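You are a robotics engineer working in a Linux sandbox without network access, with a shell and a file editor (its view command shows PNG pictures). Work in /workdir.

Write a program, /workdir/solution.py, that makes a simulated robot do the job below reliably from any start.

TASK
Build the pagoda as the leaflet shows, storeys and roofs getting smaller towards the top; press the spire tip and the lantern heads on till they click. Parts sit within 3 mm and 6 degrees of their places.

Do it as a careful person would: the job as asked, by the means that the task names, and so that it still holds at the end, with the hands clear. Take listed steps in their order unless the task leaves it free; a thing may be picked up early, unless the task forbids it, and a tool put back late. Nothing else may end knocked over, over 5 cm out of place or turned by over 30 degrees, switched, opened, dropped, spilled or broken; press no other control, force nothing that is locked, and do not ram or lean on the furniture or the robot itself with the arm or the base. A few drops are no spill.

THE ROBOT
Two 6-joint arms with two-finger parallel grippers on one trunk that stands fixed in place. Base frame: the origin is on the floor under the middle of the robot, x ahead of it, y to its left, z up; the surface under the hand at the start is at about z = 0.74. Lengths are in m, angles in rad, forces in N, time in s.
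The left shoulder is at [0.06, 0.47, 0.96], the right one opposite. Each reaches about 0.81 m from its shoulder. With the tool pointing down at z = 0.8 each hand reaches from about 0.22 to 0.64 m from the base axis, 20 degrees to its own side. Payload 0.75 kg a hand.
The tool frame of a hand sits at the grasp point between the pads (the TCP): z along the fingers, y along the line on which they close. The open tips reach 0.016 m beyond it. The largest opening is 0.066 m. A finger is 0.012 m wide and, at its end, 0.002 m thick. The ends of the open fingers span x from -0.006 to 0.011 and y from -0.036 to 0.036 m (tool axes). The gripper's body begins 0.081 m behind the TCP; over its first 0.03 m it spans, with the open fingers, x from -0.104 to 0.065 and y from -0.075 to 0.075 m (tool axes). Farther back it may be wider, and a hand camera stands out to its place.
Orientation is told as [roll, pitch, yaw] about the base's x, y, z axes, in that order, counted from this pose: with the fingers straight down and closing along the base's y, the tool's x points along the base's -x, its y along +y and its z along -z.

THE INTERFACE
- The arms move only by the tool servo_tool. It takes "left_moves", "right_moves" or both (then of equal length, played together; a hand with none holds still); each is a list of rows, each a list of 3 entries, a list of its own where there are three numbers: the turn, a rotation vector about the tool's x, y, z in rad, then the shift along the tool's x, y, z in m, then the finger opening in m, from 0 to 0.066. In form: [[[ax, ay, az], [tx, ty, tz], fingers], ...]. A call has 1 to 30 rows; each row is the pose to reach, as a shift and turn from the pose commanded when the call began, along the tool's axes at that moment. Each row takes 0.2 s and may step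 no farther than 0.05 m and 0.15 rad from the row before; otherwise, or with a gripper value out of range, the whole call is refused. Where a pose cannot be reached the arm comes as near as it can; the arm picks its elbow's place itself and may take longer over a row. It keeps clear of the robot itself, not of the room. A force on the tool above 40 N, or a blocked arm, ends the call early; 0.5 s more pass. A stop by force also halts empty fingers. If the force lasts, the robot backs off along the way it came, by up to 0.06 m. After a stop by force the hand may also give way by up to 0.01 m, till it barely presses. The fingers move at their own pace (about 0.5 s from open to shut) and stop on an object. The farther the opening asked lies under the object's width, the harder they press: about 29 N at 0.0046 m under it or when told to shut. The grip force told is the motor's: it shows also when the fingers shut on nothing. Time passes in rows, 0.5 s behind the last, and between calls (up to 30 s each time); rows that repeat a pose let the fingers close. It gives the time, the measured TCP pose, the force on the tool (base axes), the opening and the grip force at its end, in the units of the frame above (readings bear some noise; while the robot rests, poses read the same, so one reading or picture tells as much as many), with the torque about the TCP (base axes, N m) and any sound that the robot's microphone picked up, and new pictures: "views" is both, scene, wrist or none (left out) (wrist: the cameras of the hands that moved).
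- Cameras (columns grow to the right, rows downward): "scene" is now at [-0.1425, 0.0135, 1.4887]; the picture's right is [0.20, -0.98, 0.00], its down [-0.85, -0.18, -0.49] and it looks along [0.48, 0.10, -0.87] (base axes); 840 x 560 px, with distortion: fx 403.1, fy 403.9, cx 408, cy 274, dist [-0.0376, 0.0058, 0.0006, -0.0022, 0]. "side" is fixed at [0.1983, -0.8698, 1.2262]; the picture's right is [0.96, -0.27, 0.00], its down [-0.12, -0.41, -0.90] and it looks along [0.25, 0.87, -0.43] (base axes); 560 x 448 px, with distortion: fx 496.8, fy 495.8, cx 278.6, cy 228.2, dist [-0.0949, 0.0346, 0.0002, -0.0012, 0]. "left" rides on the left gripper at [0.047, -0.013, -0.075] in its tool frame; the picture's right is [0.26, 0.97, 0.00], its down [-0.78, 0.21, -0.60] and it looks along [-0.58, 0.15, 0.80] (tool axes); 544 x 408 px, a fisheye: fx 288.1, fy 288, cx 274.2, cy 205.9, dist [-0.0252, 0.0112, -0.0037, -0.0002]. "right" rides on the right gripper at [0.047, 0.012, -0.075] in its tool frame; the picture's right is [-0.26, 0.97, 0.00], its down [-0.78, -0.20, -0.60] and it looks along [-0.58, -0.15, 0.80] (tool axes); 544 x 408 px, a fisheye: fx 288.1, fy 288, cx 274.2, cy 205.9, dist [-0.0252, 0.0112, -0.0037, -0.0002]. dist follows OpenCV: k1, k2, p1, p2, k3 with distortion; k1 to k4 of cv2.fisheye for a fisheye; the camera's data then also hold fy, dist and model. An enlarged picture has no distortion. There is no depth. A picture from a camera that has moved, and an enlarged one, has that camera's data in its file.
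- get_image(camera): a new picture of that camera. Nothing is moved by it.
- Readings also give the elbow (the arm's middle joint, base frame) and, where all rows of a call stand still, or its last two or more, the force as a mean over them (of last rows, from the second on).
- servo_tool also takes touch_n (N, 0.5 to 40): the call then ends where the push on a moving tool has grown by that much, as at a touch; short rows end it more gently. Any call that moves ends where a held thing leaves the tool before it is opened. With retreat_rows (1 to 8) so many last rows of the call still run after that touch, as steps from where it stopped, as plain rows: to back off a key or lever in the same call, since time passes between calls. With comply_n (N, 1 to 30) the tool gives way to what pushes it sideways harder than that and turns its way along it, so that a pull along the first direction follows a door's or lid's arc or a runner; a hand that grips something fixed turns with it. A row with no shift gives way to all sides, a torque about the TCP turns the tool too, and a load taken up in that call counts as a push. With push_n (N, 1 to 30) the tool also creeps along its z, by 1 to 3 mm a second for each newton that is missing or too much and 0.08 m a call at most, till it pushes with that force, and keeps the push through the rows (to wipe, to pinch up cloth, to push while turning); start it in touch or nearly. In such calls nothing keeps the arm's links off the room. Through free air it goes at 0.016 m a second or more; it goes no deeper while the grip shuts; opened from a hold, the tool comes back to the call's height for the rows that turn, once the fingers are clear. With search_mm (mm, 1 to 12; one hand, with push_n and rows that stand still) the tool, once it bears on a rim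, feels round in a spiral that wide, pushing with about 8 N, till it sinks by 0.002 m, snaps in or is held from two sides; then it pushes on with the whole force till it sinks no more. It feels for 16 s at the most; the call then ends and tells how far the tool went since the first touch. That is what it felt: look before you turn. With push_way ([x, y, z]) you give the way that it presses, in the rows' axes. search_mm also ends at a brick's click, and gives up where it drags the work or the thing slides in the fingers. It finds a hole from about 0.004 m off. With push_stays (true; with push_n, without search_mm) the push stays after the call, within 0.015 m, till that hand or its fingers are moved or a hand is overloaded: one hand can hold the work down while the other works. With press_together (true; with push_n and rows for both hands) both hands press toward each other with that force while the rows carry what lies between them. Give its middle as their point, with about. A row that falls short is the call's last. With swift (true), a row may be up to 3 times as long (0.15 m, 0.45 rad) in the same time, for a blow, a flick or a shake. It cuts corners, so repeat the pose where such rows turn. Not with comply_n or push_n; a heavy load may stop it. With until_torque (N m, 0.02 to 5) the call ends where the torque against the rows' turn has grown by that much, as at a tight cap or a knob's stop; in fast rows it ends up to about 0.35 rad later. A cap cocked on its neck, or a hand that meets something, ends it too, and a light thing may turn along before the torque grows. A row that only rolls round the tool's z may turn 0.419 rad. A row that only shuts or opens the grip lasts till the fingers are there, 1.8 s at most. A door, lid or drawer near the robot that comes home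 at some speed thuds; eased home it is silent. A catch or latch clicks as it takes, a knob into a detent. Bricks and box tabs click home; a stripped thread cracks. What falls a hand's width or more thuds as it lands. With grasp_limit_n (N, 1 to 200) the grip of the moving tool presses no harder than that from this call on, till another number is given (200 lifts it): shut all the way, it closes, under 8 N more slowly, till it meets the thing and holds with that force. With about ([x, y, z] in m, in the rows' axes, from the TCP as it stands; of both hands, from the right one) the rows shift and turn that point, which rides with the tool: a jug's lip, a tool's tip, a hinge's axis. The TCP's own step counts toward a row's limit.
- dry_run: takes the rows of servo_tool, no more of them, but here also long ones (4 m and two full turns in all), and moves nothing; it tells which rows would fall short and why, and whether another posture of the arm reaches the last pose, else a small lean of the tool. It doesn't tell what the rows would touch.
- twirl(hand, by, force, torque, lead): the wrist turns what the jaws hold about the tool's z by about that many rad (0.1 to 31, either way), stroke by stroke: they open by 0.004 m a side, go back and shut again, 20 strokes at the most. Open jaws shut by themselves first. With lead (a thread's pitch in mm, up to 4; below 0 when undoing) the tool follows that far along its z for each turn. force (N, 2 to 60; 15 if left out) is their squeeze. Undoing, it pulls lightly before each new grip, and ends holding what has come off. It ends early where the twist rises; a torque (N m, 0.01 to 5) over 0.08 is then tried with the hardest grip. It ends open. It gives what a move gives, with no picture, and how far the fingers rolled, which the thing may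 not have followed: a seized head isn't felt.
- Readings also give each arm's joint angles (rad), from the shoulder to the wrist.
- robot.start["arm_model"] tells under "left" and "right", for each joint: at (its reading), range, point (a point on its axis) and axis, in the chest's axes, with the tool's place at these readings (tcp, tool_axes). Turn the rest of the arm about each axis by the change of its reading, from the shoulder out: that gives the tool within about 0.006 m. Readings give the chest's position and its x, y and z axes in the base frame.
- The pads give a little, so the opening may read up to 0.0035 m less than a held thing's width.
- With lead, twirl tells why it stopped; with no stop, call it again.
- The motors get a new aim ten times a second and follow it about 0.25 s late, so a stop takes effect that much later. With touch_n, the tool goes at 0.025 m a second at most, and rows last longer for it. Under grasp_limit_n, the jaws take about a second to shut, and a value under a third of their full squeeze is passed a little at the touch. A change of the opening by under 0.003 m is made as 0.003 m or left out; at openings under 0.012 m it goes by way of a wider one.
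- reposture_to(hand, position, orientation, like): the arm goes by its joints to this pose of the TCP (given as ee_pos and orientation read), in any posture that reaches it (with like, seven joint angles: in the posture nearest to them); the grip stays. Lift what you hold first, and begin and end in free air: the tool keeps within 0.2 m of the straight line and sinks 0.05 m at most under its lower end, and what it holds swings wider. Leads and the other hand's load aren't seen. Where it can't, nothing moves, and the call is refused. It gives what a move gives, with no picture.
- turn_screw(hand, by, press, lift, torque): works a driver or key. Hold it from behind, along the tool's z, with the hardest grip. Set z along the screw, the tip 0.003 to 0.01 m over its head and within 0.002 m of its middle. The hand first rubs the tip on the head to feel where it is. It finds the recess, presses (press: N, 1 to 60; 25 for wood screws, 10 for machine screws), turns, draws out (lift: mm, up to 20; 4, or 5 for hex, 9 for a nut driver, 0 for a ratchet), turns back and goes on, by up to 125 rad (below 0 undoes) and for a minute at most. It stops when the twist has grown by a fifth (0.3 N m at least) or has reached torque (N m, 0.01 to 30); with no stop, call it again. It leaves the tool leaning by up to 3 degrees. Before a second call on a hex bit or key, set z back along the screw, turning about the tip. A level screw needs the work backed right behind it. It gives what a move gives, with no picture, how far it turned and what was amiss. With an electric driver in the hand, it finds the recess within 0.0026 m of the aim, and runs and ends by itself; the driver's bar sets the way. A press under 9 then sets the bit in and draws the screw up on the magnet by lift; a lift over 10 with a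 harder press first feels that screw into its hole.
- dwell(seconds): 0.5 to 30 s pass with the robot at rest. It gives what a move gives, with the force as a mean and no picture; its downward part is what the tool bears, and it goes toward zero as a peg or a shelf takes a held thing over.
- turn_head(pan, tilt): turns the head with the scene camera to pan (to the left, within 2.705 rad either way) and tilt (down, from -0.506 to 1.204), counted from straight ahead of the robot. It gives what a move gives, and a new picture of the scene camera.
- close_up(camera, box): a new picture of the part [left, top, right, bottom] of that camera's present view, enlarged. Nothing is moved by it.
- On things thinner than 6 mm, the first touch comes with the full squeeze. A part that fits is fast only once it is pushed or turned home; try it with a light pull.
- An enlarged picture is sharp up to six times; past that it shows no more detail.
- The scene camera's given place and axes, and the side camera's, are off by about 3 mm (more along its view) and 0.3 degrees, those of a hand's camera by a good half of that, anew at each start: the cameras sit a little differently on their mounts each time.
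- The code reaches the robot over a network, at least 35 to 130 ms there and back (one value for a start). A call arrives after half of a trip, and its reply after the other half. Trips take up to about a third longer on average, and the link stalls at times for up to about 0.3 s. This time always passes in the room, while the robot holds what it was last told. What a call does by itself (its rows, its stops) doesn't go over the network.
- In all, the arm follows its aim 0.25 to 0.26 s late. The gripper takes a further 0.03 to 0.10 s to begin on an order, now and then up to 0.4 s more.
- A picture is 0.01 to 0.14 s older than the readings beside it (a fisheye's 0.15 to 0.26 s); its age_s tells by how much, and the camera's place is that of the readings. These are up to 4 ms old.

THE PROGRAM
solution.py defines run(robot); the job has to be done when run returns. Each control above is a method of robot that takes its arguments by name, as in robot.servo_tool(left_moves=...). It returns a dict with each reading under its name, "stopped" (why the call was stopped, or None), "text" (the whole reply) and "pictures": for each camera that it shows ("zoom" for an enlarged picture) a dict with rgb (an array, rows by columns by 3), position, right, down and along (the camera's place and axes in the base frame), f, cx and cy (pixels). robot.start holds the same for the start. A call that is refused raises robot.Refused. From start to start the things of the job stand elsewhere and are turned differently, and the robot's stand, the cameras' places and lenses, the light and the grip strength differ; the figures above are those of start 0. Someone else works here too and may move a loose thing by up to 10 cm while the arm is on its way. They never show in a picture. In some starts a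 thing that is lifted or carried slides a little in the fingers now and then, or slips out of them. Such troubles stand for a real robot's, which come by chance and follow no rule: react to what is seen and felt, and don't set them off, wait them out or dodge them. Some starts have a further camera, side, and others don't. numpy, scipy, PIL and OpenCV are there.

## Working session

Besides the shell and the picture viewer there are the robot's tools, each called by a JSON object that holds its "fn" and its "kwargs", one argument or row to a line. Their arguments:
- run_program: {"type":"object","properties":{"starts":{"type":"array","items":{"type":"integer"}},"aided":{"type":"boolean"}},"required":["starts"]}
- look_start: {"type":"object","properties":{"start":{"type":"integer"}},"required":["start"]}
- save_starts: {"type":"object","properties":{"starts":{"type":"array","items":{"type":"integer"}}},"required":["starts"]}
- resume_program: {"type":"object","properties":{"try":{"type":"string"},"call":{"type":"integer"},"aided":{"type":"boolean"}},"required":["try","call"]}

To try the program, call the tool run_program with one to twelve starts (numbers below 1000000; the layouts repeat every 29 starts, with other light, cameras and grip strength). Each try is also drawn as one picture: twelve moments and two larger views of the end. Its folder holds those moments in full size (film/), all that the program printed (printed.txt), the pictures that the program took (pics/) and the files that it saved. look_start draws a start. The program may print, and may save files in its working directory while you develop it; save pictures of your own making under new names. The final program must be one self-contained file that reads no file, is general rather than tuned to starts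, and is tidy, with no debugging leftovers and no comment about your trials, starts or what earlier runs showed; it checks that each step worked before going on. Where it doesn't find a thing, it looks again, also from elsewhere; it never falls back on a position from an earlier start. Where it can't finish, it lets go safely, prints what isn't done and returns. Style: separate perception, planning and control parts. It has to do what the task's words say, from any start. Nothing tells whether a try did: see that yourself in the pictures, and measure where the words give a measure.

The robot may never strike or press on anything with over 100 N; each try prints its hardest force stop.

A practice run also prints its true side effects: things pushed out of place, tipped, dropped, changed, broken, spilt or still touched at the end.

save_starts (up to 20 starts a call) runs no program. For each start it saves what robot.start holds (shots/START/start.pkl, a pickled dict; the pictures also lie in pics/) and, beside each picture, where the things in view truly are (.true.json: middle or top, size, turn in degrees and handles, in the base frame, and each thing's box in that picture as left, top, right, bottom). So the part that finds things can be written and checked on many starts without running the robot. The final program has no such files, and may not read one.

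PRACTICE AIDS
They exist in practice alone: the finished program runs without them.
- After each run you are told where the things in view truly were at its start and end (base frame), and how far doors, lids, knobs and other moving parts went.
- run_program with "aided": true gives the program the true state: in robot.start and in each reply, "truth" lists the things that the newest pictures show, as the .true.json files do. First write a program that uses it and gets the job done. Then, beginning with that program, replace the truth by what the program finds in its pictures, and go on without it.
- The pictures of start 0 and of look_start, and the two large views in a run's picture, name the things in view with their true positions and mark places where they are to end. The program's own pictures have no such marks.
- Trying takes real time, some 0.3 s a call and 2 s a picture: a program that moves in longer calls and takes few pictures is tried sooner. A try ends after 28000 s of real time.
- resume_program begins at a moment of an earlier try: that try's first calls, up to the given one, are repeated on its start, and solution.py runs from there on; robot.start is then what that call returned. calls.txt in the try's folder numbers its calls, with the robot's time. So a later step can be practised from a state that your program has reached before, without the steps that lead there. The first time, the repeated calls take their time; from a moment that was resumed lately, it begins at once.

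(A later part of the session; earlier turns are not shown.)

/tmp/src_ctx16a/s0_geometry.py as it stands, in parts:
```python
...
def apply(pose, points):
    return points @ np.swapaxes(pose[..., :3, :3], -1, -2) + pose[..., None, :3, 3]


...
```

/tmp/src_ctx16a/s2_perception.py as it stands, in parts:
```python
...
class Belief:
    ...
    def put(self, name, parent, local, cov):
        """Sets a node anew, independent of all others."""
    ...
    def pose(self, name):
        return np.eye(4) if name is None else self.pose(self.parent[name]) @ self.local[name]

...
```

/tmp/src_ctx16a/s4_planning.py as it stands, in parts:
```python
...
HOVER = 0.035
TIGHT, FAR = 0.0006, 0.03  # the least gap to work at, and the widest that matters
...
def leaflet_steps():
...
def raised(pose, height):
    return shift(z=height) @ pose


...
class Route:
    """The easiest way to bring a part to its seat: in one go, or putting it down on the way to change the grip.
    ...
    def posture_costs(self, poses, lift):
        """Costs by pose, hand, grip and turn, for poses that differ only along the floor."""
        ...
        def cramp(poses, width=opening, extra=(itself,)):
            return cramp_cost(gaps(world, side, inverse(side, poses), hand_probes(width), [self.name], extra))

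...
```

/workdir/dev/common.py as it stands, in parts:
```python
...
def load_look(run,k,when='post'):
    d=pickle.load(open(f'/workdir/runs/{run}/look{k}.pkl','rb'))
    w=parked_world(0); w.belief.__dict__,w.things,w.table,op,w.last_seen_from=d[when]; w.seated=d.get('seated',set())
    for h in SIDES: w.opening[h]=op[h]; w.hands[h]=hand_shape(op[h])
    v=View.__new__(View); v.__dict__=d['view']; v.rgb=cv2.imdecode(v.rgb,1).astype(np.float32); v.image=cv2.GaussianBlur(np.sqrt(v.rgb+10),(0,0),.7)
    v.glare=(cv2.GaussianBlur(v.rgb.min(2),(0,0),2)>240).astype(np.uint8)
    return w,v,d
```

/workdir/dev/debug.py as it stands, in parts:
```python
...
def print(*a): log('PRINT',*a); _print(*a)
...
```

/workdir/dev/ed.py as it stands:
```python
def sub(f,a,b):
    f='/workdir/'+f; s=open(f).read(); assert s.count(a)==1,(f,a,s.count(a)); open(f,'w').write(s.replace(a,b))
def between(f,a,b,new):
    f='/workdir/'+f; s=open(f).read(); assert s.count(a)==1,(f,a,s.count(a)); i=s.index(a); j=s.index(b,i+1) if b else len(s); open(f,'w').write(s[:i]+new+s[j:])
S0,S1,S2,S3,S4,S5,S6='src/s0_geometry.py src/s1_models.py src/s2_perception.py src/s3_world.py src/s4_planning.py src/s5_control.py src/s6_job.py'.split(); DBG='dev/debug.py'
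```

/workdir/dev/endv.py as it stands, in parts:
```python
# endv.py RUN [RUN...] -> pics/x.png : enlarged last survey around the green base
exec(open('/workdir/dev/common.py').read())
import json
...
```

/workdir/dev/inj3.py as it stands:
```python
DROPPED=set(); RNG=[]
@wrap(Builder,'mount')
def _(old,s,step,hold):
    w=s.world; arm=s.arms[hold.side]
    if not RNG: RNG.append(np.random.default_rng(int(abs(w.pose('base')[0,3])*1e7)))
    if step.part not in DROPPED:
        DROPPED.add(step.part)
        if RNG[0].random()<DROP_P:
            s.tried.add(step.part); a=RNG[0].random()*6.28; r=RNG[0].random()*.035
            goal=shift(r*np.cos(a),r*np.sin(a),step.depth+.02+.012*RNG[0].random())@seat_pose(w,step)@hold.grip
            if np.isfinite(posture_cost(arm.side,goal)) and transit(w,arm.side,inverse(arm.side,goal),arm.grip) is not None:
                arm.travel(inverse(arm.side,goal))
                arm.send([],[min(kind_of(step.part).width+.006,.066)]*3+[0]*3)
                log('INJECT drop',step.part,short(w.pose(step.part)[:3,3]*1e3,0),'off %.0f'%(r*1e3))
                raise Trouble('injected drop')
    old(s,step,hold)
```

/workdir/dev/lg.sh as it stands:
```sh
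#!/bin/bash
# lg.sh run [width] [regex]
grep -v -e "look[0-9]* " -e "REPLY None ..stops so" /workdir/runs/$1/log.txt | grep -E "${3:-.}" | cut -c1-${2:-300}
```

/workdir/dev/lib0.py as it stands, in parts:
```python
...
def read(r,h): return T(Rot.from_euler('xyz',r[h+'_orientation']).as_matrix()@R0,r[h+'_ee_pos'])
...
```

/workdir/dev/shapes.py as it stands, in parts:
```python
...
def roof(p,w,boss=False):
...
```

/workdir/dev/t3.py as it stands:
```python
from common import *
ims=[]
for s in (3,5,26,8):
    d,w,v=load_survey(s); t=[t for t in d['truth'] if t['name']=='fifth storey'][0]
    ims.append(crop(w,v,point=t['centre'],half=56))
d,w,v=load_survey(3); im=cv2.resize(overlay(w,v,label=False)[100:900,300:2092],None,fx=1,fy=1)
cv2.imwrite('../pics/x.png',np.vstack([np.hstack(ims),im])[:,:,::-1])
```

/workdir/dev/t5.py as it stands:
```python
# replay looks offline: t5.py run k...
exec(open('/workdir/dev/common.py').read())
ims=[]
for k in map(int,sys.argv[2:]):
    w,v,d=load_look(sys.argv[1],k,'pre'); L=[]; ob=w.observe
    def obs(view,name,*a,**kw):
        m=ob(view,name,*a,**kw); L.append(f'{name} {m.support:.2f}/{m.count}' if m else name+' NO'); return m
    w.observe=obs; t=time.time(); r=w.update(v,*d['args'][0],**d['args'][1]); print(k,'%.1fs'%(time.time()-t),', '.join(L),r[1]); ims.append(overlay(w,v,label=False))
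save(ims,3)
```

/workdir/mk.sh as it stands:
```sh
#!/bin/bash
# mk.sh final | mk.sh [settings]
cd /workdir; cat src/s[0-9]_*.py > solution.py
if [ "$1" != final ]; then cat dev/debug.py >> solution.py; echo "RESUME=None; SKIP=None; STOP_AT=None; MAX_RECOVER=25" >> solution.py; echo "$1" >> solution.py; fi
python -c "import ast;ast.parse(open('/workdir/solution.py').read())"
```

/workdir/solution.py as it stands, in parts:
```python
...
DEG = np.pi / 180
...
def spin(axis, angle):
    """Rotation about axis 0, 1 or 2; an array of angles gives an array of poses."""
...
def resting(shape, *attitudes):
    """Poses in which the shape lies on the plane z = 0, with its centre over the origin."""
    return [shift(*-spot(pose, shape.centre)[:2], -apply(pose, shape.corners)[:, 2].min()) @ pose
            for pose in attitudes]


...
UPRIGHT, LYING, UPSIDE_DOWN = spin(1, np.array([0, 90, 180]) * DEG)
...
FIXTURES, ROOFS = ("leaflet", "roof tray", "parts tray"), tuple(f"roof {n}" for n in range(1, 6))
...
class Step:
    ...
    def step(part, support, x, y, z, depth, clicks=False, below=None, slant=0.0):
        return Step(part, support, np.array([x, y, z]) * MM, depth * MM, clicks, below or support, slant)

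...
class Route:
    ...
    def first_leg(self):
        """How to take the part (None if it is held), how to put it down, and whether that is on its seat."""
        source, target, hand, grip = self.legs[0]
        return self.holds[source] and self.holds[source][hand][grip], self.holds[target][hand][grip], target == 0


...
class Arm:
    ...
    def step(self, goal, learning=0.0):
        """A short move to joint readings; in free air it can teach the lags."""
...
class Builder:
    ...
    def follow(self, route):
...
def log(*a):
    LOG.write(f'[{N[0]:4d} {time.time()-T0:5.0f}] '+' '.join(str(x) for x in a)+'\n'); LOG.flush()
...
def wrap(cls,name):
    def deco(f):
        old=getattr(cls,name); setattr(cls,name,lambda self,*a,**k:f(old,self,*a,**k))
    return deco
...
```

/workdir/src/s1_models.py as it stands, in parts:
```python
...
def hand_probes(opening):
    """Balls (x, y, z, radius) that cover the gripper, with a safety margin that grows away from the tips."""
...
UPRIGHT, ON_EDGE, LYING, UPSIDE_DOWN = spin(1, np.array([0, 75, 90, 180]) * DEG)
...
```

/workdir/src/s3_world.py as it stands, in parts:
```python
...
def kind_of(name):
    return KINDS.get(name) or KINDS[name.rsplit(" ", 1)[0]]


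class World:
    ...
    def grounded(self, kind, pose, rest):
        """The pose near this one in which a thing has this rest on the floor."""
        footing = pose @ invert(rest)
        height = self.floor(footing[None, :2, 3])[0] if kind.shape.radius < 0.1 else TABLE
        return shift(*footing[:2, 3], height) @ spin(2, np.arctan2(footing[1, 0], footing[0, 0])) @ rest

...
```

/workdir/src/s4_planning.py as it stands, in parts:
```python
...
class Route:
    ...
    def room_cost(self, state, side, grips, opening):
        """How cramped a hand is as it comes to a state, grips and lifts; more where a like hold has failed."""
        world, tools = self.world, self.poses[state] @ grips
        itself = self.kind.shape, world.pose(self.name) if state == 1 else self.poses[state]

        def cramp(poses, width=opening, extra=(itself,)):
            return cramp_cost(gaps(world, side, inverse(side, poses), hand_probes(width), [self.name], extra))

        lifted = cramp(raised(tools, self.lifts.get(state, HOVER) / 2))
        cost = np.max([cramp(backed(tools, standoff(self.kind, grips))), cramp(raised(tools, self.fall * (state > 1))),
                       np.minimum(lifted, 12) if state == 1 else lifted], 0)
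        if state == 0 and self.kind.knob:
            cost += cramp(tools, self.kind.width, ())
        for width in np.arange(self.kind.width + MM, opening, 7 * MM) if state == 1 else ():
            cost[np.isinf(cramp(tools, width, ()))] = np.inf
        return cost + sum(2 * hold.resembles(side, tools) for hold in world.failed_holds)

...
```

```bash
cd /workdir; cat > /tmp/t4.py <<'EOF'
exec(open('/workdir/dev/common.py').read())
np.seterr(all='ignore')
w,v,d=load_look('042_start226',40); name='roof 2'; kind=kind_of(name)
P=w.pose(name); w.belief.put(name,None,w.grounded(kind,P,kind.rests[0])@kind.rests[1],np.eye(6)*1e-6)
steps=leaflet_steps(); st=[s for s in steps if s.part==name][0]
t=time.process_time(); r=Route(w,st); print(time.process_time()-t,r.costs.shape,len(r.holds))
print('take',r.costs[1][:,-18:].round(1))
edge=np.nonzero(abs(r.poses[:,2,2]-.2588)<.01)[0]
c=r.costs[edge].min(0); print('edge spigot',c[:,-18:].round(1)); print('edge peg',[(i%24*15-165,round(float(x),1)) for i,x in enumerate(c[0,:-18]) if np.isfinite(x)])
print('seat',[(i%24*15-165,round(float(x),1)) for i,x in enumerate(r.costs[0,0,:-18]) if np.isfinite(x)])
pr=hand_probes(kind.width); rest=kind.rests[2]
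print((1e3*(apply(rest@r.local[-18:-9],pr[:,:3])[...,2]-pr[:,3]).min(2)).round())
print((rest@r.local[-18:-9])[...,2,2].round(2))
EOF
OMP_NUM_THREADS=1 python /tmp/t4.py
```

```text
11.007878668 (1442, 2, 90) 301
take [[13.6  8.7  6.9  inf  inf  inf  4.6  4.2  inf  inf  inf  inf  inf  inf  inf 10.5  inf  inf]
 [ inf  inf  inf  inf  inf  inf  inf  inf  inf  inf  inf  inf  inf  inf  inf  inf  inf  inf]]
edge spigot [[inf inf inf inf inf inf inf inf inf inf inf inf inf inf inf inf inf inf]
 [inf inf inf inf inf inf inf inf inf inf inf inf inf inf inf inf inf inf]]
edge peg [(-75, 4.5), (-60, 6.5), (-45, 5.8), (-30, 4.7), (-15, 5.8), (0, 12.0), (15, 7.9), (30, 5.6), (45, 4.2), (60, 3.3), (-75, 2.4), (-60, 2.6), (-45, 3.0), (-30, 3.6), (-15, 5.3), (0, 11.9), (15, 7.7), (30, 5.1), (45, 3.4), (60, 2.5), (75, 2.9), (-75, 2.1), (-60, 2.2), (-45, 2.6), (-30, 3.4), (-15, 5.2), (0, 12.0), (15, 7.7), (30, 5.0), (45, 3.3), (60, 2.5), (75, 2.2)]
seat [(-75, 12.9), (-60, 10.8), (-45, 6.8), (-30, 3.0), (-15, 1.2), (0, 0.7), (15, 1.0), (30, 1.9), (45, 3.2), (60, 5.1), (-75, 10.8), (-60, 6.8), (-45, 3.9), (-30, 2.0), (-15, 0.9), (0, 0.7), (15, 0.8), (30, 1.4), (45, 2.4), (60, 4.3), (75, 6.8), (-75, 10.5), (-60, 6.4), (-45, 3.6), (-30, 1.8), (-15, 0.9), (0, 0.7), (15, 0.9), (30, 1.3), (45, 2.3), (60, 4.3), (75, 6.1)]
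[[-205.  -53.   36.  -53.]
 [-182.  -58.   -2.  -58.]
 [-147.  -61.  -40.  -61.]
 [-101.  -63.  -74.  -63.]
 [ -49.  -62. -102.  -62.]
 [ -22.  -62. -122.  -62.]
 [   4.  -60. -152.  -60.]
 [  32.  -57. -186.  -57.]
 [  40.  -51. -207.  -51.]]
[[ 0.97  0.13 -0.71  0.13]
 [ 0.87  0.18 -0.5   0.18]
 [ 0.71  0.22 -0.26  0.22]
 [ 0.5   0.25 -0.    0.25]
 [ 0.26  0.26  0.26  0.26]
 [-0.    0.25  0.5   0.25]
 [-0.26  0.22  0.71  0.22]
 [-0.5   0.18  0.87  0.18]
 [-0.71  0.13  0.97  0.13]]
```

```bash
cd /workdir; cat > /tmp/e3.py <<'EOF'
exec(open('/workdir/dev/ed.py').read())
sub(S4,"lifted = cramp(raised(tools, self.lifts.get(state, HOVER) / 2))","lifted = cramp(raised(tools, self.lifts.get(state, HOVER) / 2), extra=())")
EOF
python /tmp/e3.py; OMP_NUM_THREADS=1 python /tmp/t4.py | head -5;  OMP_NUM_THREADS=1 python /tmp/t3.py 042_start226:40:roof_2 042_start220:50:roof_3 042_start220:50:roof_5 042_start220:50:roof_4
```

```text
1.968685194 (1202, 2, 90) 43
take [[13.6  8.7  6.9  inf  inf  inf  4.6  4.2  inf  inf  inf  inf  inf  inf  inf 10.5  inf  inf]
 [ inf  inf  inf  inf  inf  inf  inf  inf  inf  inf  inf  inf  inf  inf  inf  inf  inf  inf]]
edge spigot [[ 3.3  inf  inf  inf  inf  inf 12.   7.7  4.8  3.3  inf  inf  inf  inf  inf 12.   7.7  4.8]
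 [ 2.9  inf  inf  inf  inf  inf 11.4  7.3  4.6  2.9  inf  inf  inf  inf  inf 11.4  7.3  4.6]]
042_start226:40:roof_2 cost 24.0 3 s 41 roof 2 0.0
     left [601.  65. 772.] tilt180 lean45 xz0.71 -> [462. 283. 792.] tilt75 lean60 xz-0.87
     left [462. 283. 792.] tilt75 lean45 xz0.71 -> [409.  62. 825.] tilt0 lean30 xz-0.50
042_start226:40:roof_2 cost 20.2 2 s 43 roof 2 0.0
     left [462. 283. 792.] tilt75 lean60 xz-0.87
     left [462. 283. 792.] tilt75 lean45 xz0.71 -> [409.  62. 825.] tilt0 lean30 xz-0.50
042_start220:50:roof_3 NONE 9
042_start220:50:roof_5 cost 24.6 1 s 14 roof 5 0.0
     left [405. 598. 784.] tilt180 lean45 xz0.71 -> [539. 238. 771.] tilt75 lean60 xz-0.87
     left [539. 238. 771.] tilt75 lean15 xz-0.26 -> [399. 253. 939.] tilt0 lean60 xz0.87
042_start220:50:roof_5 cost 21.8 1 s 14 roof 5 0.0
     left [539. 238. 771.] tilt75 lean60 xz-0.87
     left [539. 238. 771.] tilt75 lean15 xz-0.26 -> [399. 253. 939.] tilt0 lean60 xz0.87
042_start220:50:roof_4 cost 24.3 2 s 14 roof 4 0.0
     left [294. 621. 778.] tilt180 lean45 xz0.71 -> [430.  66. 782.] tilt75 lean60 xz-0.87
     left [430.  66. 782.] tilt75 lean15 xz-0.26 -> [399. 253. 901.] tilt0 lean60 xz0.87
042_start220:50:roof_4 cost 21.8 1 s 14 roof 4 0.0
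     left [430.  66. 782.] tilt75 lean60 xz-0.87
     left [430.  66. 782.] tilt75 lean15 xz-0.26 -> [399. 253. 901.] tilt0 lean60 xz0.87
```

```bash
cd /workdir; sed -e "s/042_start226',40); name='roof 2'/042_start220',50); name='roof 3'/" /tmp/t4.py | head -10 > /tmp/t5.py; sed -i 's/^steps=leaflet_steps.*/&\nfor s in steps[5:steps.index(st)]: w.things.add(s.part); w.seat(s.part,s.support,seat_pose(w,s))/' /tmp/t5.py;  OMP_NUM_THREADS=1 python /tmp/t5.py | cut -c1-400
```

```text
0.33136124499999997 (2, 2, 90) 2
take [[inf inf inf inf inf inf inf inf inf inf inf inf inf inf inf inf inf inf]
 [inf inf inf inf inf inf inf inf inf inf inf inf inf inf inf inf inf inf]]Traceback (most recent call last):
  File "/tmp/t5.py", line 10, in <module>
    c=r.costs[edge].min(0); print('edge spigot',c[:,-18:].round(1)); print('edge peg',[(i%24*15-165,round(float(x),1)) for i,x in enumerate(c[0,:-18]) if np.isfinite(x)])
    return umr_minimum(a, axis, None, out, keepdims, initial, where)
ValueError: zero-size array to reduction operation minimum which has no identity
```

```bash
cd /workdir; cat > /tmp/e4.py <<'EOF'
exec(open('/workdir/dev/ed.py').read())
between(S4,"            fall = np.maximum(0, TIGHT - (apply(rest","    def room_cost",'''            fall = np.maximum(0, TIGHT - (apply(rest @ self.local, probes[:, :3])[..., 2] - probes[:, 3]).min(2))
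            extra = np.where(fall <= self.fall, 1.5 * (rest[2, 2] < 0.99) + (fall / 0.002) ** 2, np.inf)
            costs = (self.posture_costs(poses, HOVER) + extra.astype(np.float32)).min(-1)
            self.poses, self.costs = np.vstack([self.poses, poses]), np.vstack([self.costs, costs])
            self.takeable = np.vstack([self.takeable, np.broadcast_to(fall.min(1) == 0, costs.shape)])

''')
EOF
python /tmp/e4.py; sed -i "s/^    P=w.pose(name);/    w.things.add(name); P=shift(.411,.370,.74)@spin(2,.1) if name=='roof 3' else w.pose(name);/" /tmp/t3.py; OMP_NUM_THREADS=1 python /tmp/t3.py 042_start226:40:roof_2 042_start220:50:roof_3 042_start220:30:roof_3 042_start220:13:roof_2 042_start226:40:roof_4 042_start226:40:roof_5; ls runs/041_start207/state*.pkl | sort -V | head -2
```

```text
042_start226:40:roof_2 cost 24.0 3 s 41 roof 2 0.0
     left [601.  65. 772.] tilt180 lean45 xz0.71 -> [462. 283. 792.] tilt75 lean60 xz-0.87
     left [462. 283. 792.] tilt75 lean45 xz0.71 -> [409.  62. 825.] tilt0 lean30 xz-0.50
042_start226:40:roof_2 cost 20.2 2 s 43 roof 2 0.0
     left [462. 283. 792.] tilt75 lean60 xz-0.87
     left [462. 283. 792.] tilt75 lean45 xz0.71 -> [409.  62. 825.] tilt0 lean30 xz-0.50
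042_start220:50:roof_3 cost 23.6 2 s 11 roof 3 0.0
     left [411. 370. 772.] tilt180 lean45 xz0.71 -> [547. 271. 781.] tilt75 lean60 xz-0.87
     left [547. 271. 781.] tilt75 lean30 xz-0.50 -> [399. 253. 863.] tilt0 lean45 xz0.71
042_start220:50:roof_3 cost 20.8 1 s 12 roof 3 0.0
     left [547. 271. 781.] tilt75 lean60 xz-0.87
     left [547. 271. 781.] tilt75 lean30 xz-0.50 -> [399. 253. 863.] tilt0 lean45 xz0.71
042_start220:30:roof_3 cost 23.5 2 s 11 roof 3 0.0
     left [411. 370. 772.] tilt180 lean45 xz0.71 -> [547. 273. 781.] tilt75 lean60 xz-0.87
     left [547. 273. 781.] tilt75 lean30 xz-0.50 -> [400. 253. 863.] tilt0 lean45 xz0.71
042_start220:30:roof_3 cost 20.7 1 s 12 roof 3 0.0
     left [547. 273. 781.] tilt75 lean60 xz-0.87
     left [547. 273. 781.] tilt75 lean30 xz-0.50 -> [400. 253. 863.] tilt0 lean45 xz0.71
042_start220:13:roof_2 cost 23.2 1 s 10 roof 2 0.0
     left [322. 439. 778.] tilt180 lean45 xz0.71 -> [547. 273. 786.] tilt75 lean60 xz-0.87
     left [547. 273. 786.] tilt75 lean30 xz-0.50 -> [401. 253. 825.] tilt0 lean45 xz0.71
042_start220:13:roof_2 cost 20.6 1 s 10 roof 2 0.0
     left [547. 273. 786.] tilt75 lean60 xz-0.87
     left [547. 273. 786.] tilt75 lean30 xz-0.50 -> [401. 253. 825.] tilt0 lean45 xz0.71
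042_start226:40:roof_4 cost 23.5 9 s 114 roof 4 0.0
     left [329. 396. 778.] tilt180 lean45 xz0.71 -> [468. 295. 782.] tilt75 lean60 xz-0.87
     left [468. 295. 782.] tilt75 lean30 xz-0.50 -> [409.  62. 901.] tilt0 lean45 xz0.71
042_start226:40:roof_4 cost 20.4 5 s 117 roof 4 0.0
     left [468. 295. 782.] tilt75 lean60 xz-0.87
     left [468. 295. 782.] tilt75 lean30 xz-0.50 -> [409.  62. 901.] tilt0 lean45 xz0.71
042_start226:40:roof_5 cost 22.9 8 s 170 roof 5 0.0
     left [488. 427. 784.] tilt180 lean45 xz0.71 -> [471. 364. 777.] tilt75 lean60 xz-0.87
     left [471. 364. 777.] tilt75 lean45 xz0.71 -> [409.  62. 939.] tilt0 lean30 xz-0.50
042_start226:40:roof_5 cost 20.1 5 s 177 roof 5 0.0
     left [471. 364. 777.] tilt75 lean60 xz-0.87
     left [471. 364. 777.] tilt75 lean45 xz0.71 -> [409.  62. 939.] tilt0 lean30 xz-0.50
runs/041_start207/state13.pkl
runs/041_start207/state29.pkl
```

```bash
cd /workdir; grep -n -B2 -A6 "STOP_AT\|SKIP" dev/debug.py | head -50; dev/lg.sh 042_start203 220 | awk '/INJECT drop spire/{f=1} f' | head -30
```

```text
148-        b=Builder(robot)
149-        if RESUME: restore(b,RESUME); b.begin=lambda:None; N[0]=int(RESUME.split('state')[-1][:-4])
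150:        if SKIP: b.steps=[x for x in b.steps if not x.part.startswith(SKIP)]
151:        if STOP_AT: b.steps=b.steps[:[s.part for s in b.steps].index(STOP_AT)+1]
152-        globals().get('SETUP',lambda b:0)(b)
153-        b.build(); b.finish()
154-    except BaseException: print(traceback.format_exc()[-900:])
155-    pickle.dump(CALLS,open('calls.pkl','wb')); print(f'calls {N[0]} looks {LOOK[0]} real {time.time()-T0:.0f}s cpu {time.process_time():.0f}s')
[ 501  1187] INJECT drop spire [365 61 997] off 35
[ 501  1187] PRINT Trouble: injected drop.
[ 501  1187] RECOVER
[ 513  1221]   ENTER spire scene [941 530 753] tilt 90 0.70
[ 513  1223] SURVEY missing [] 11s
[ 513  1223] SEARCH spire
[ 516  1254]   ENTER spire left [953 533 754] tilt 70 0.73
[ 516  1255] SEARCH spire
[ 520  1291]   ENTER spire left [958 536 744] tilt 90 0.59
[ 520  1293] SEARCH spire
[ 532  1406]   ENTER spire left [620 381 750] tilt 90 0.53
[ 532  1473] PICK spire left [618. 377. 759.] lean47 o14 q[ 0.09  0.98  1.23 -1.    1.04 -0.79] 
[ 542  1503]   approach up [0.2 -2.7 -1.7] [-1.6 -0.1 -0.8] [6.7 -4.8 -1.3] [-0.2 0.2 -0.5] n 5 tilt [-0.1 0.2 0.2]
[ 549  1512] PRINT Trouble: the fingers didn't close on the spire.
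[ 549  1512] RECOVER
[ 559  1530]   ENTER head 1 scene [331 240 757] tilt 0 0.82
[ 559  1530] SURVEY missing [] 3s
[ 559  1539] PICK spire left [623. 367. 762.] lean1 o32 q[-0.18  1.04  0.87 -0.01  1.23 -1.92] MAKESHIFT skew 10
[ 568  1562]   approach up [0.5 1.7 -2.5] [0.2 -0.4 0.2] n 4 tilt [-0.2 0.2 -0.1]
[ 572  1569]   grasp w-2.7 [-0.5 3.0 -0.6 -0.5 -0.3 0.8]
[ 574  1576] PRINT Trouble: the spire isn't as it was.
[ 574  1576] RECOVER
[ 582  1596]   ENTER head 1 scene [343 230 752] tilt 0 0.80
[ 582  1606]   ENTER roof tray scene [461 278 745] tilt 0 0.54
[ 582  1606] SURVEY missing [] 15s
[ 582  1699] PUT_DOWN spire left [486. 257. 763.] lean0 o32 q[-0.46  0.71  1.53 -0.01  0.9   1.2 ] 
[ 583  1760] REPLY stopped in row 9 (left hand): the held thing left the tool; the commanded pose is now the measured one ['stopped in row 9 (left hand): the held thing left the tool; the commanded pose is now the measur
[ 583  1760] PRINT Trouble: the left arm was stopped: stopped in row 9 (left hand): the held thing left the tool; the commanded pose is now the measured one.
[ 583  1760] RECOVER
[ 594  1866]   ENTER head 1 scene [305 238 758] tilt 80 0.56
```

```bash
cd /workdir; cat > dev/inj4.py <<'EOF'
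FLIP={}; RNG4=[]
@wrap(Builder,'advance')
def _(old,s,step):
    w=s.world; name=step.part; kind=kind_of(name)
    if not RNG4: RNG4.append(np.random.default_rng(int(abs(w.pose('base')[1,3])*1e7)))
    if name in ROOFS and name in w.things and FLIP.setdefault(name,RNG4[0].random()<.5):
        rests=kind.rests; kind.rests=resting(kind.shape,spin(1,110*DEG))
        try: route=Route(w,step,aside=True)
        finally: kind.rests=rests
        if route.legs:
            s.rig.task=name; DROPPED.add(name)
            if not route.first_leg()[0]: FLIP[name]=False; log('INJECT flip',name)
            return s.follow(route)
        FLIP[name]=False; log('INJECT no flip',name)
    if name not in ROOFS: DROPPED.add(name)
    old(s,step)
EOF
./mk.sh "DROP_P=0.5; MAX_RECOVER=40; SKIP=('stairs','post','head'); STOP_AT='roof 5'
$(cat dev/inj3.py dev/inj4.py)"; tail -22 solution.py | head -5; (OMP_NUM_THREADS=1 python dev/sim.py 041_start207:13 041_start176:$(ls runs/041_start176/state*.pkl | sort -V | head -1 | grep -oE '[0-9]+\.pkl' | cut -d. -f1) ) 2>&1 | tail -5
```

```text
            if np.isfinite(posture_cost(arm.side,goal)) and transit(w,arm.side,inverse(arm.side,goal),arm.grip) is not None:
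                arm.travel(inverse(arm.side,goal))
                arm.send([],[min(kind_of(step.part).width+.006,.066)]*3+[0]*3)
                log('INJECT drop',step.part,short(w.pose(step.part)[:3,3]*1e3,0),'off %.0f'%(r*1e3))
                raise Trouble('injected drop')
4 head 2 R0-0 L15-15 c11 11s k10; spire R60-60 c10 1s k2; ring 2 R0-0 L0-0 c9 12s k11; ring 3 R15-15 L0-0 c10 15s k12; tip R24-45 L45-45 c45 25s k101
2 storey 1 R45-45 c12 1s k2; storey 5 R45s-45 c15 1s k2; spire R45-45 c9 1s k2; ring 3 R0-0 L15-15 c9 8s k7; tip R0-0 L45-45 c21 22s k86
```

{"fn": "run_program", "kwargs": {
  "starts": [232,236,241,245,249,255]
}}

```text
start 232: the program ran to its end; ended at 1661 s after 869 calls; force stops 0; side effects: none; picture: runs/043_start232/film.png
truly, at the start (base frame, m): pagoda base middle [0.401, 0.021, 0.76], turned 69.0 degrees; stone stairs middle [0.33, -0.15, 0.761], turned -90.0 degrees; first storey middle [0.55, -0.32, 0.758], turned -90.0 degrees; first roof middle [0.581, 0.22, 0.762], turned 17.0 degrees; second storey middle [0.475, -0.15, 0.758], turned -90.0 degrees; second roof middle [0.418, 0.208, 0.762], turned -90.0 degrees; third storey middle [0.597, -0.413, 0.752], turned -47.0 degrees; third roof middle [0.595, 0.362, 0.762], turned -2.0 degrees; fourth storey middle [0.543, -0.207, 0.758], turned -92.0 degrees; fourth roof middle [0.331, 0.44, 0.757], turned -36.0 degrees; fifth storey middle [0.695, -0.262, 0.752], turned -74.0 degrees; fifth roof middle [0.452, 0.385, 0.765], turned -65.0 degrees; spire middle [0.475, -0.325, 0.777], turned -90.0 degrees; spire ring middle [0.302, -0.193, 0.752], turned 103.0 degrees; spire ring middle [0.461, -0.403, 0.746], turned -48.0 degrees; spire ring middle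 [0.425, -0.257, 0.752], turned 98.0 degrees
truly, at the end (base frame, m): pagoda base middle [0.401, 0.021, 0.76], turned 69.0 degrees; stone stairs middle [0.33, -0.15, 0.761], turned -90.0 degrees; first storey middle [0.378, 0.03, 0.784], turned -111.0 degrees; first roof middle [0.378, 0.03, 0.804], turned 69.0 degrees; second storey middle [0.378, 0.03, 0.821], turned -111.0 degrees; second roof middle [0.377, 0.03, 0.842], turned 159.0 degrees; third storey middle [0.378, 0.03, 0.859], turned 69.0 degrees; third roof middle [0.378, 0.029, 0.879], turned -111.0 degrees; fourth storey middle [0.378, 0.029, 0.896], turned -21.0 degrees; fourth roof middle [0.378, 0.029, 0.916], turned 159.0 degrees; fifth storey middle [0.378, 0.029, 0.934], turned -21.0 degrees; fifth roof middle [0.378, 0.029, 0.956], turned -21.0 degrees; spire middle [0.475, -0.325, 0.777], turned -90.0 degrees; spire ring middle [0.302, -0.193, 0.752], turned 103.0 degrees; spire ring middle [0.461, -0.403, 0.746], turned -48.0 degrees; spire ring middle [0.425, -0.257, 0.752], turned 98.0 degrees
Trouble: the roof 1 isn't as it was.
Trouble: the left arm was stopped: stopped in row 20 (left hand): the held thing left the tool; the commanded pose is now the measured one.
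Trouble: the roof 2 isn't as it was.
Trouble: the left arm was stopped: stopped in row 8 (left hand): the held thing left the tool; the commanded pose is now the measured one.
Trouble: the left arm was stopped: stopped in row 16 (left hand): the held thing left the tool; the commanded pose is now the measured one.
The pagoda is built.
calls 869 looks 135 real 2235s cpu 467s

start 236: the program ran to its end; ended at 1513 s after 769 calls; force stops 0; side effects: none; picture: runs/043_start236/film.png
truly, at the start (base frame, m): pagoda base middle [0.435, 0.126, 0.76], turned -1.0 degrees; stone stairs middle [0.336, -0.087, 0.761], turned 71.0 degrees; first storey middle [0.55, -0.22, 0.758], turned -90.0 degrees; first roof middle [0.574, 0.327, 0.762], turned -85.0 degrees; second storey middle [0.475, -0.05, 0.758], turned -90.0 degrees; second roof middle [0.436, 0.312, 0.762], turned -85.0 degrees; third storey middle [0.614, -0.304, 0.752], turned 77.0 degrees; third roof middle [0.572, 0.473, 0.762], turned -85.0 degrees; fourth storey middle [0.645, -0.177, 0.752], turned 25.0 degrees; fourth roof middle [0.349, 0.455, 0.762], turned -85.0 degrees; fifth storey middle [0.58, -0.104, 0.758], turned 7.0 degrees; fifth roof middle [0.459, 0.464, 0.765], turned -85.0 degrees; spire middle [0.475, -0.225, 0.777], turned -90.0 degrees; spire ring middle [0.517, -0.102, 0.752], turned -84.0 degrees; spire ring middle [0.383, -0.123, 0.752], turned -179.0 degrees; spire ring middle [0.394, -0.198, 0.752], turned 3.0 degrees
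truly, at the end (base frame, m): pagoda base middle [0.435, 0.126, 0.76], turned -1.0 degrees; stone stairs middle [0.336, -0.087, 0.761], turned 71.0 degrees; first storey middle [0.435, 0.151, 0.784], turned -91.0 degrees; first roof middle [0.435, 0.151, 0.804], turned 179.0 degrees; second storey middle [0.435, 0.151, 0.821], turned -91.0 degrees; second roof middle [0.435, 0.151, 0.842], turned 89.0 degrees; third storey middle [0.435, 0.151, 0.859], turned 179.0 degrees; third roof middle [0.435, 0.151, 0.879], turned 179.0 degrees; fourth storey middle [0.436, 0.15, 0.896], turned 179.0 degrees; fourth roof middle [0.435, 0.15, 0.916], turned 180.0 degrees; fifth storey middle [0.435, 0.15, 0.934], turned 89.0 degrees; fifth roof middle [0.435, 0.15, 0.956], turned -1.0 degrees; spire middle [0.475, -0.225, 0.777], turned -90.0 degrees; spire ring middle [0.517, -0.102, 0.752], turned -84.0 degrees; spire ring middle [0.383, -0.123, 0.752], turned -179.0 degrees; spire ring middle [0.394, -0.198, 0.752], turned 3.0 degrees
Trouble: injected drop.
Trouble: the roof 4 isn't as it was.
The pagoda is built.
calls 769 looks 126 real 1972s cpu 359s

start 241: the program ran to its end; ended at 1275 s after 673 calls; force stops 0; side effects: none; picture: runs/043_start241/film.png
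truly, at the start (base frame, m): pagoda base middle [0.439, 0.107, 0.76], turned 86.0 degrees; stone stairs middle [0.35, -0.07, 0.761], turned 123.0 degrees; first storey middle [0.542, -0.134, 0.758], turned 86.0 degrees; first roof middle [0.566, 0.315, 0.762], turned -84.0 degrees; second storey middle [0.57, -0.314, 0.752], turned 179.0 degrees; second roof middle [0.428, 0.296, 0.762], turned -84.0 degrees; third storey middle [0.475, -0.135, 0.758], turned -90.0 degrees; third roof middle [0.729, 0.453, 0.756], turned 159.0 degrees; fourth storey middle [0.55, -0.05, 0.758], turned -90.0 degrees; fourth roof middle [0.381, 0.531, 0.757], turned -54.0 degrees; fifth storey middle [0.649, -0.167, 0.752], turned -162.0 degrees; fifth roof middle [0.518, 0.459, 0.765], turned -127.0 degrees; spire middle [0.475, -0.225, 0.777], turned -90.0 degrees; spire ring middle [0.304, -0.077, 0.752], turned 5.0 degrees; spire ring middle [0.415, -0.12, 0.752], turned -28.0 degrees; spire ring middle [0.422, -0.217, 0.752], turned -25.0 degrees
truly, at the end (base frame, m): pagoda base middle [0.439, 0.107, 0.76], turned 86.0 degrees; stone stairs middle [0.35, -0.07, 0.761], turned 123.0 degrees; first storey middle [0.414, 0.108, 0.784], turned 176.0 degrees; first roof middle [0.414, 0.108, 0.804], turned 176.0 degrees; second storey middle [0.414, 0.108, 0.821], turned 176.0 degrees; second roof middle [0.414, 0.109, 0.842], turned -4.0 degrees; third storey middle [0.414, 0.109, 0.859], turned 176.0 degrees; third roof middle [0.414, 0.109, 0.879], turned 176.0 degrees; fourth storey middle [0.414, 0.109, 0.896], turned -4.0 degrees; fourth roof middle [0.414, 0.109, 0.916], turned 176.0 degrees; fifth storey middle [0.414, 0.109, 0.934], turned 86.0 degrees; fifth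 roof middle [0.414, 0.109, 0.956], turned -4.0 degrees; spire middle [0.475, -0.225, 0.777], turned -90.0 degrees; spire ring middle [0.304, -0.077, 0.752], turned 5.0 degrees; spire ring middle [0.415, -0.12, 0.752], turned -28.0 degrees; spire ring middle [0.422, -0.217, 0.752], turned -25.0 degrees
Trouble: injected drop.
Trouble: injected drop.
Trouble: injected drop.
The pagoda is built.
calls 673 looks 104 real 1683s cpu 260s

start 245: the program ran to its end; ended at 1208 s after 627 calls; force stops 0; side effects: none; picture: runs/043_start245/film.png
truly, at the start (base frame, m): pagoda base middle [0.455, 0.009, 0.76], turned -96.0 degrees; stone stairs middle [0.33, -0.15, 0.761], turned -90.0 degrees; first storey middle [0.55, -0.32, 0.758], turned -90.0 degrees; first roof middle [0.551, 0.203, 0.762], turned -90.0 degrees; second storey middle [0.459, -0.176, 0.758], turned -69.0 degrees; second roof middle [0.412, 0.198, 0.762], turned -90.0 degrees; third storey middle [0.554, -0.412, 0.752], turned -125.0 degrees; third roof middle [0.56, 0.349, 0.762], turned -90.0 degrees; fourth storey middle [0.559, -0.179, 0.758], turned -79.0 degrees; fourth roof middle [0.328, 0.325, 0.762], turned 105.0 degrees; fifth storey middle [0.708, -0.268, 0.752], turned 57.0 degrees; fifth roof middle [0.446, 0.348, 0.765], turned -90.0 degrees; spire middle [0.475, -0.325, 0.777], turned -90.0 degrees; spire ring middle [0.4, -0.15, 0.752], turned -90.0 degrees; spire ring middle [0.452, -0.404, 0.746], turned -107.0 degrees; spire ring middle [0.481, -0.278, 0.752], turned 134.0 degrees
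truly, at the end (base frame, m): pagoda base middle [0.454, 0.009, 0.76], turned -96.0 degrees; stone stairs middle [0.33, -0.15, 0.761], turned -90.0 degrees; first storey middle [0.479, 0.006, 0.784], turned -96.0 degrees; first roof middle [0.479, 0.006, 0.804], turned -6.0 degrees; second storey middle [0.48, 0.006, 0.821], turned -96.0 degrees; second roof middle [0.48, 0.006, 0.842], turned -6.0 degrees; third storey middle [0.48, 0.007, 0.859], turned -96.0 degrees; third roof middle [0.48, 0.006, 0.879], turned -6.0 degrees; fourth storey middle [0.48, 0.006, 0.896], turned -96.0 degrees; fourth roof middle [0.479, 0.006, 0.916], turned 173.0 degrees; fifth storey middle [0.479, 0.006, 0.934], turned 84.0 degrees; fifth roof middle [0.479, 0.005, 0.956], turned 83.0 degrees; spire middle [0.475, -0.325, 0.777], turned -90.0 degrees; spire ring middle [0.4, -0.15, 0.752], turned -90.0 degrees; spire ring middle [0.452, -0.404, 0.746], turned -107.0 degrees; spire ring middle [0.481, -0.278, 0.752], turned 135.0 degrees
Trouble: the roof 4 isn't as it was.
The pagoda is built.
calls 627 looks 98 real 1591s cpu 254s

start 249: the program ran to its end; ended at 1027 s after 593 calls; force stops 0; side effects: none; picture: runs/043_start249/film.png
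truly, at the start (base frame, m): pagoda base middle [0.374, 0.255, 0.76], turned -93.0 degrees; stone stairs middle [0.273, 0.081, 0.761], turned -83.0 degrees; first storey middle [0.511, -0.044, 0.758], turned -11.0 degrees; first roof middle [0.515, 0.446, 0.762], turned 0.0 degrees; second storey middle [0.425, 0.1, 0.758], turned -90.0 degrees; second roof middle [0.321, 0.44, 0.762], turned -100.0 degrees; third storey middle [0.425, 0.015, 0.758], turned -90.0 degrees; third roof middle [0.519, 0.59, 0.762], turned -94.0 degrees; fourth storey middle [0.498, 0.042, 0.758], turned -103.0 degrees; fourth roof middle [0.296, 0.623, 0.762], turned -73.0 degrees; fifth storey middle [0.618, -0.032, 0.752], turned -140.0 degrees; fifth roof middle [0.405, 0.599, 0.765], turned -94.0 degrees; spire middle [0.425, -0.075, 0.777], turned -90.0 degrees; spire ring middle [0.35, 0.1, 0.752], turned -90.0 degrees; spire ring middle [0.371, 0.045, 0.752], turned 96.0 degrees; spire ring middle [0.35, -0.01, 0.752], turned -90.0 degrees
truly, at the end (base frame, m): pagoda base middle [0.374, 0.255, 0.76], turned -93.0 degrees; stone stairs middle [0.273, 0.081, 0.761], turned -83.0 degrees; first storey middle [0.399, 0.254, 0.784], turned 177.0 degrees; first roof middle [0.399, 0.254, 0.804], turned -3.0 degrees; second storey middle [0.399, 0.254, 0.821], turned -93.0 degrees; second roof middle [0.399, 0.254, 0.842], turned 177.0 degrees; third storey middle [0.399, 0.254, 0.859], turned 87.0 degrees; third roof middle [0.399, 0.255, 0.879], turned -93.0 degrees; fourth storey middle [0.399, 0.255, 0.896], turned 87.0 degrees; fourth roof middle [0.399, 0.254, 0.916], turned -93.0 degrees; fifth storey middle [0.399, 0.254, 0.934], turned 87.0 degrees; fifth roof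 middle [0.398, 0.254, 0.956], turned 87.0 degrees; spire middle [0.425, -0.079, 0.777], turned -89.0 degrees; spire ring middle [0.35, 0.1, 0.752], turned -90.0 degrees; spire ring middle [0.371, 0.045, 0.752], turned 96.0 degrees; spire ring middle [0.35, -0.01, 0.752], turned -90.0 degrees
Trouble: injected drop.
Trouble: injected drop.
Trouble: injected drop.
The pagoda is built.
calls 593 looks 99 real 1393s cpu 212s

start 255: the program ran to its end; ended at 1010 s after 544 calls; force stops 0; side effects: none; picture: runs/043_start255/film.png
truly, at the start (base frame, m): pagoda base middle [0.384, 0.058, 0.76], turned -85.0 degrees; stone stairs middle [0.302, -0.359, 0.755], turned 179.0 degrees; first storey middle [0.558, -0.208, 0.758], turned -131.0 degrees; first roof middle [0.581, 0.281, 0.762], turned -168.0 degrees; second storey middle [0.475, -0.1, 0.758], turned -90.0 degrees; second roof middle [0.433, 0.258, 0.762], turned -158.0 degrees; third storey middle [0.332, -0.126, 0.758], turned -62.0 degrees; third roof middle [0.67, 0.403, 0.756], turned 174.0 degrees; fourth storey middle [0.653, -0.21, 0.752], turned 7.0 degrees; fourth roof middle [0.329, 0.395, 0.762], turned -83.0 degrees; fifth storey middle [0.574, -0.126, 0.758], turned -5.0 degrees; fifth roof middle [0.487, 0.426, 0.765], turned 161.0 degrees; spire middle [0.475, -0.275, 0.777], turned -90.0 degrees; spire ring middle [0.469, -0.158, 0.752], turned -40.0 degrees; spire ring middle [0.414, -0.16, 0.752], turned -42.0 degrees; spire ring middle [0.365, -0.226, 0.752], turned -144.0 degrees
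truly, at the end (base frame, m): pagoda base middle [0.384, 0.058, 0.76], turned -85.0 degrees; stone stairs middle [0.302, -0.359, 0.755], turned 179.0 degrees; first storey middle [0.409, 0.06, 0.784], turned 5.0 degrees; first roof middle [0.409, 0.06, 0.804], turned -86.0 degrees; second storey middle [0.409, 0.061, 0.821], turned 4.0 degrees; second roof middle [0.409, 0.061, 0.842], turned -86.0 degrees; third storey middle [0.408, 0.06, 0.859], turned 94.0 degrees; third roof middle [0.408, 0.06, 0.879], turned 94.0 degrees; fourth storey middle [0.408, 0.061, 0.896], turned 94.0 degrees; fourth roof middle [0.409, 0.061, 0.916], turned -175.0 degrees; fifth storey middle [0.408, 0.061, 0.934], turned 95.0 degrees; fifth roof middle [0.408, 0.061, 0.956], turned 4.0 degrees; spire middle [0.475, -0.275, 0.777], turned -90.0 degrees; spire ring middle [0.469, -0.158, 0.752], turned -40.0 degrees; spire ring middle [0.414, -0.16, 0.752], turned -42.0 degrees; spire ring middle [0.365, -0.226, 0.752], turned -144.0 degrees
Trouble: the left arm was stopped: stopped in row 13 (left hand): the held thing left the tool; the commanded pose is now the measured one.
Trouble: no grip brings the roof 2 to its seat.
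Trouble: injected drop.
The pagoda is built.
calls 544 looks 82 real 1342s cpu 205s
```

```bash
cd /workdir; for r in 232 236; do echo == $r; dev/lg.sh 043_start$r 90 'PRINT|INJECT|PICK roof|PUT_DOWN roof|SEARCH|ENTER roof|seat roof' | sed -E 's/ q\[.*//; s/ +/ /g; s/truth err None//' ; done | head -100; grep -c "INJECT flip" runs/043*/log.txt;  grep -c "ENTER roof.*tilt 1[5-8][0-9]" runs/043*/log.txt
```

```text
== 232
[ 44 202] PICK roof 1 left [573. 217. 783.] lean60 o35
[ 59 233] INJECT flip roof 1
[ 59 233] PUT_DOWN roof 1 left [362. 593. 791.] lean50 o35
[ 81 289] PICK roof 1 left [349. 576. 806.] lean43 o35
[ 83 300] ENTER roof 1 left [347 560 756] tilt 180 0.93
[ 83 300] PRINT Trouble: the roof 1 isn't as it was.
[ 92 318] PICK roof 1 left [353. 569. 778.] lean45 o48
[ 103 348] PUT_DOWN roof 1 left [506. 574. 800.] lean60 o30
[ 122 400] ENTER roof 1 scene [495 586 757] tilt 1 0.90
[ 122 400] PICK roof 1 left [499. 587. 784.] lean1 o48
[ 135 431] PRINT Trouble: the left arm was stopped: stopped in row 20 (left hand): the h
[ 146 448] ENTER roof 1 scene [556 182 763] tilt 1 0.88
[ 146 448] PICK roof 1 left [552. 178. 788.] lean15 o48
[ 179 520] seat roof 1 [-0.0 0.3 -0.4] tilt 0.1 
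[ 212 588] PICK roof 2 left [418. 217. 784.] lean60 o35
[ 215 604] PRINT Trouble: the roof 2 isn't as it was.
[ 225 623] ENTER roof 2 scene [510 222 763] tilt 1 0.93
[ 225 625] PICK roof 2 left [510. 231. 787.] lean61 o35
[ 240 652] PRINT Trouble: the left arm was stopped: stopped in row 8 (left hand): the he
[ 251 668] ENTER roof 2 scene [510 224 763] tilt 1 0.93
[ 251 669] PICK roof 2 left [511. 235. 784.] lean46 o35
[ 271 700] INJECT flip roof 2
[ 271 700] PUT_DOWN roof 2 left [449. 261. 794.] lean65 o35
[ 291 778] ENTER roof 2 scene [448 262 761] tilt 180 0.93
[ 291 787] PICK roof 2 left [453. 272. 783.] lean45 o48
[ 303 835] PUT_DOWN roof 2 left [472. 256. 800.] lean60 o30
[ 322 881] ENTER roof 2 scene [457 233 763] tilt 1 0.94
[ 322 881] PICK roof 2 left [461. 231. 790.] lean1 o48
[ 337 915] PRINT Trouble: the left arm was stopped: stopped in row 16 (left hand): the h
[ 348 963] ENTER roof 2 scene [337 119 808] tilt 58 0.75
[ 348 968] PICK roof 2 left [338. 130. 829.] lean13 o48
[ 351 1004] ENTER roof 2 left [354 122 786] tilt 61 0.82
[ 351 1005] PICK roof 2 left [354. 135. 805.] lean16 o48
[ 395 1093] seat roof 2 [-0.5 0.6 -0.2] tilt 0.5 
[ 435 1169] PICK roof 3 left [596. 370. 784.] lean60 o35
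[ 448 1197] INJECT flip roof 3
[ 448 1197] PUT_DOWN roof 3 left [387. 322. 787.] lean50 o35
[ 469 1279] ENTER roof 3 scene [396 327 762] tilt 180 0.89
[ 469 1286] PICK roof 3 left [406. 331. 783.] lean45 o35
[ 482 1327] PUT_DOWN roof 3 left [480. 257. 795.] lean60 o35
[ 504 1382] ENTER roof 3 scene [485 272 763] tilt 1 0.92
[ 504 1382] PICK roof 3 left [488. 270. 787.] lean1 o35
[ 533 1438] seat roof 3 [1.1 1.3 -0.8] tilt 0.1 
[ 573 1508] PICK roof 4 left [338. 450. 775.] lean48 o35
[ 584 1526] INJECT flip roof 4
[ 584 1526] PUT_DOWN roof 4 left [556. 351. 786.] lean65 o35
[ 603 1598] ENTER roof 4 scene [561 311 765] tilt 148 0.86
[ 603 1606] PICK roof 4 left [561. 311. 787.] lean28 o30
[ 616 1651] PUT_DOWN roof 4 left [442. 246. 793.] lean45 o30
[ 636 1720] ENTER roof 4 scene [472 293 761] tilt 180 0.89
[ 636 1729] PICK roof 4 left [477. 303. 783.] lean45 o30
[ 648 1772] PUT_DOWN roof 4 left [474. 250. 791.] lean60 o35
[ 669 1819] ENTER roof 4 scene [479 261 763] tilt 1 0.90
[ 669 1819] PICK roof 4 left [477. 256. 787.] lean15 o35
[ 703 1879] seat roof 4 [-0.2 0.3 -1.6] tilt 0.1 
[ 742 1951] PICK roof 5 left [456. 380. 783.] lean60 o35
[ 755 1973] INJECT flip roof 5
[ 755 1973] PUT_DOWN roof 5 left [365. 367. 776.] lean50 o35
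[ 776 2044] ENTER roof 5 scene [343 350 767] tilt 135 0.94
[ 776 2053] PICK roof 5 left [355. 364. 763.] lean45 o35
[ 788 2091] PUT_DOWN roof 5 left [426. 272. 795.] lean15 o35
[ 807 2128] ENTER roof 5 scene [380 224 765] tilt 0 0.89
[ 807 2129] PICK roof 5 left [385. 220. 786.] lean15 o35
[ 859 2221] seat roof 5 [-0.4 -0.2 -1.5] tilt 0.4 
[ 869 2235] PRINT The pagoda is built.
[ 869 2235] PRINT calls 869 looks 135 real 2235s cpu 467s
== 236
[ 69 236] INJECT no flip roof 1
[ 69 236] PICK roof 1 left [570. 326. 788.] lean0 o35
[ 84 266] INJECT drop roof 1 [442 174 818] off 24
[ 84 266] PRINT Trouble: injected drop.
[ 95 310] ENTER roof 1 scene [440 174 814] tilt 1 0.92
[ 95 311] PICK roof 1 left [443. 174. 841.] lean1 o48
[ 123 392] seat roof 1 [0.1 0.5 -0.5] tilt 0.1 
[ 153 446] PICK roof 2 left [431. 323. 785.] lean60 o35
[ 165 468] INJECT flip roof 2
[ 165 468] PUT_DOWN roof 2 left [442. 367. 791.] lean50 o35
[ 185 538] ENTER roof 2 scene [454 328 762] tilt 180 0.93
[ 185 540] PICK roof 2 left [464. 331. 784.] lean45 o35
[ 197 575] PUT_DOWN roof 2 left [491. 368. 801.] lean60 o35
[ 216 626] ENTER roof 2 scene [496 383 764] tilt 7 0.88
[ 216 626] PICK roof 2 left [501. 379. 788.] lean7 o35
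[ 245 681] seat roof 2 [0.3 -0.3 -0.3] tilt 0.2 
[ 303 793] PICK roof 3 left [565. 484. 787.] lean60 o35
[ 317 818] INJECT flip roof 3
[ 317 818] PUT_DOWN roof 3 left [461. 364. 788.] lean50 o35
[ 337 892] ENTER roof 3 scene [458 355 761] tilt 179 0.91
[ 337 895] PICK roof 3 left [463. 365. 783.] lean45 o30
[ 349 937] PUT_DOWN roof 3 left [491. 370. 795.] lean60 o35
[ 369 991] ENTER roof 3 scene [497 385 764] tilt 8 0.92
[ 369 992] PICK roof 3 left [504. 384. 787.] lean8 o35
[ 399 1055] seat roof 3 [-0.3 0.2 -0.5] tilt 0.1 
[ 462 1194] PICK roof 4 left [342. 468. 782.] lean45 o35
[ 475 1219] INJECT flip roof 4
[ 475 1219] PUT_DOWN roof 4 left [553. 367. 786.] lean65 o35
[ 493 1294] ENTER roof 4 scene [552 327 766] tilt 148 0.89
[ 493 1299] PICK roof 4 left [552. 328. 788.] lean28 o30
[ 507 1345] PUT_DOWN roof 4 left [447. 354. 793.] lean45 o30
[ 510 1361] PRINT Trouble: the roof 4 isn't as it was.
runs/043_start232/log.txt:5
runs/043_start236/log.txt:4
runs/043_start241/log.txt:2
runs/043_start245/log.txt:4
runs/043_start249/log.txt:1
runs/043_start255/log.txt:1
runs/043_start232/log.txt:4
runs/043_start236/log.txt:3
runs/043_start241/log.txt:3
runs/043_start245/log.txt:2
runs/043_start249/log.txt:1
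runs/043_start255/log.txt:1
```

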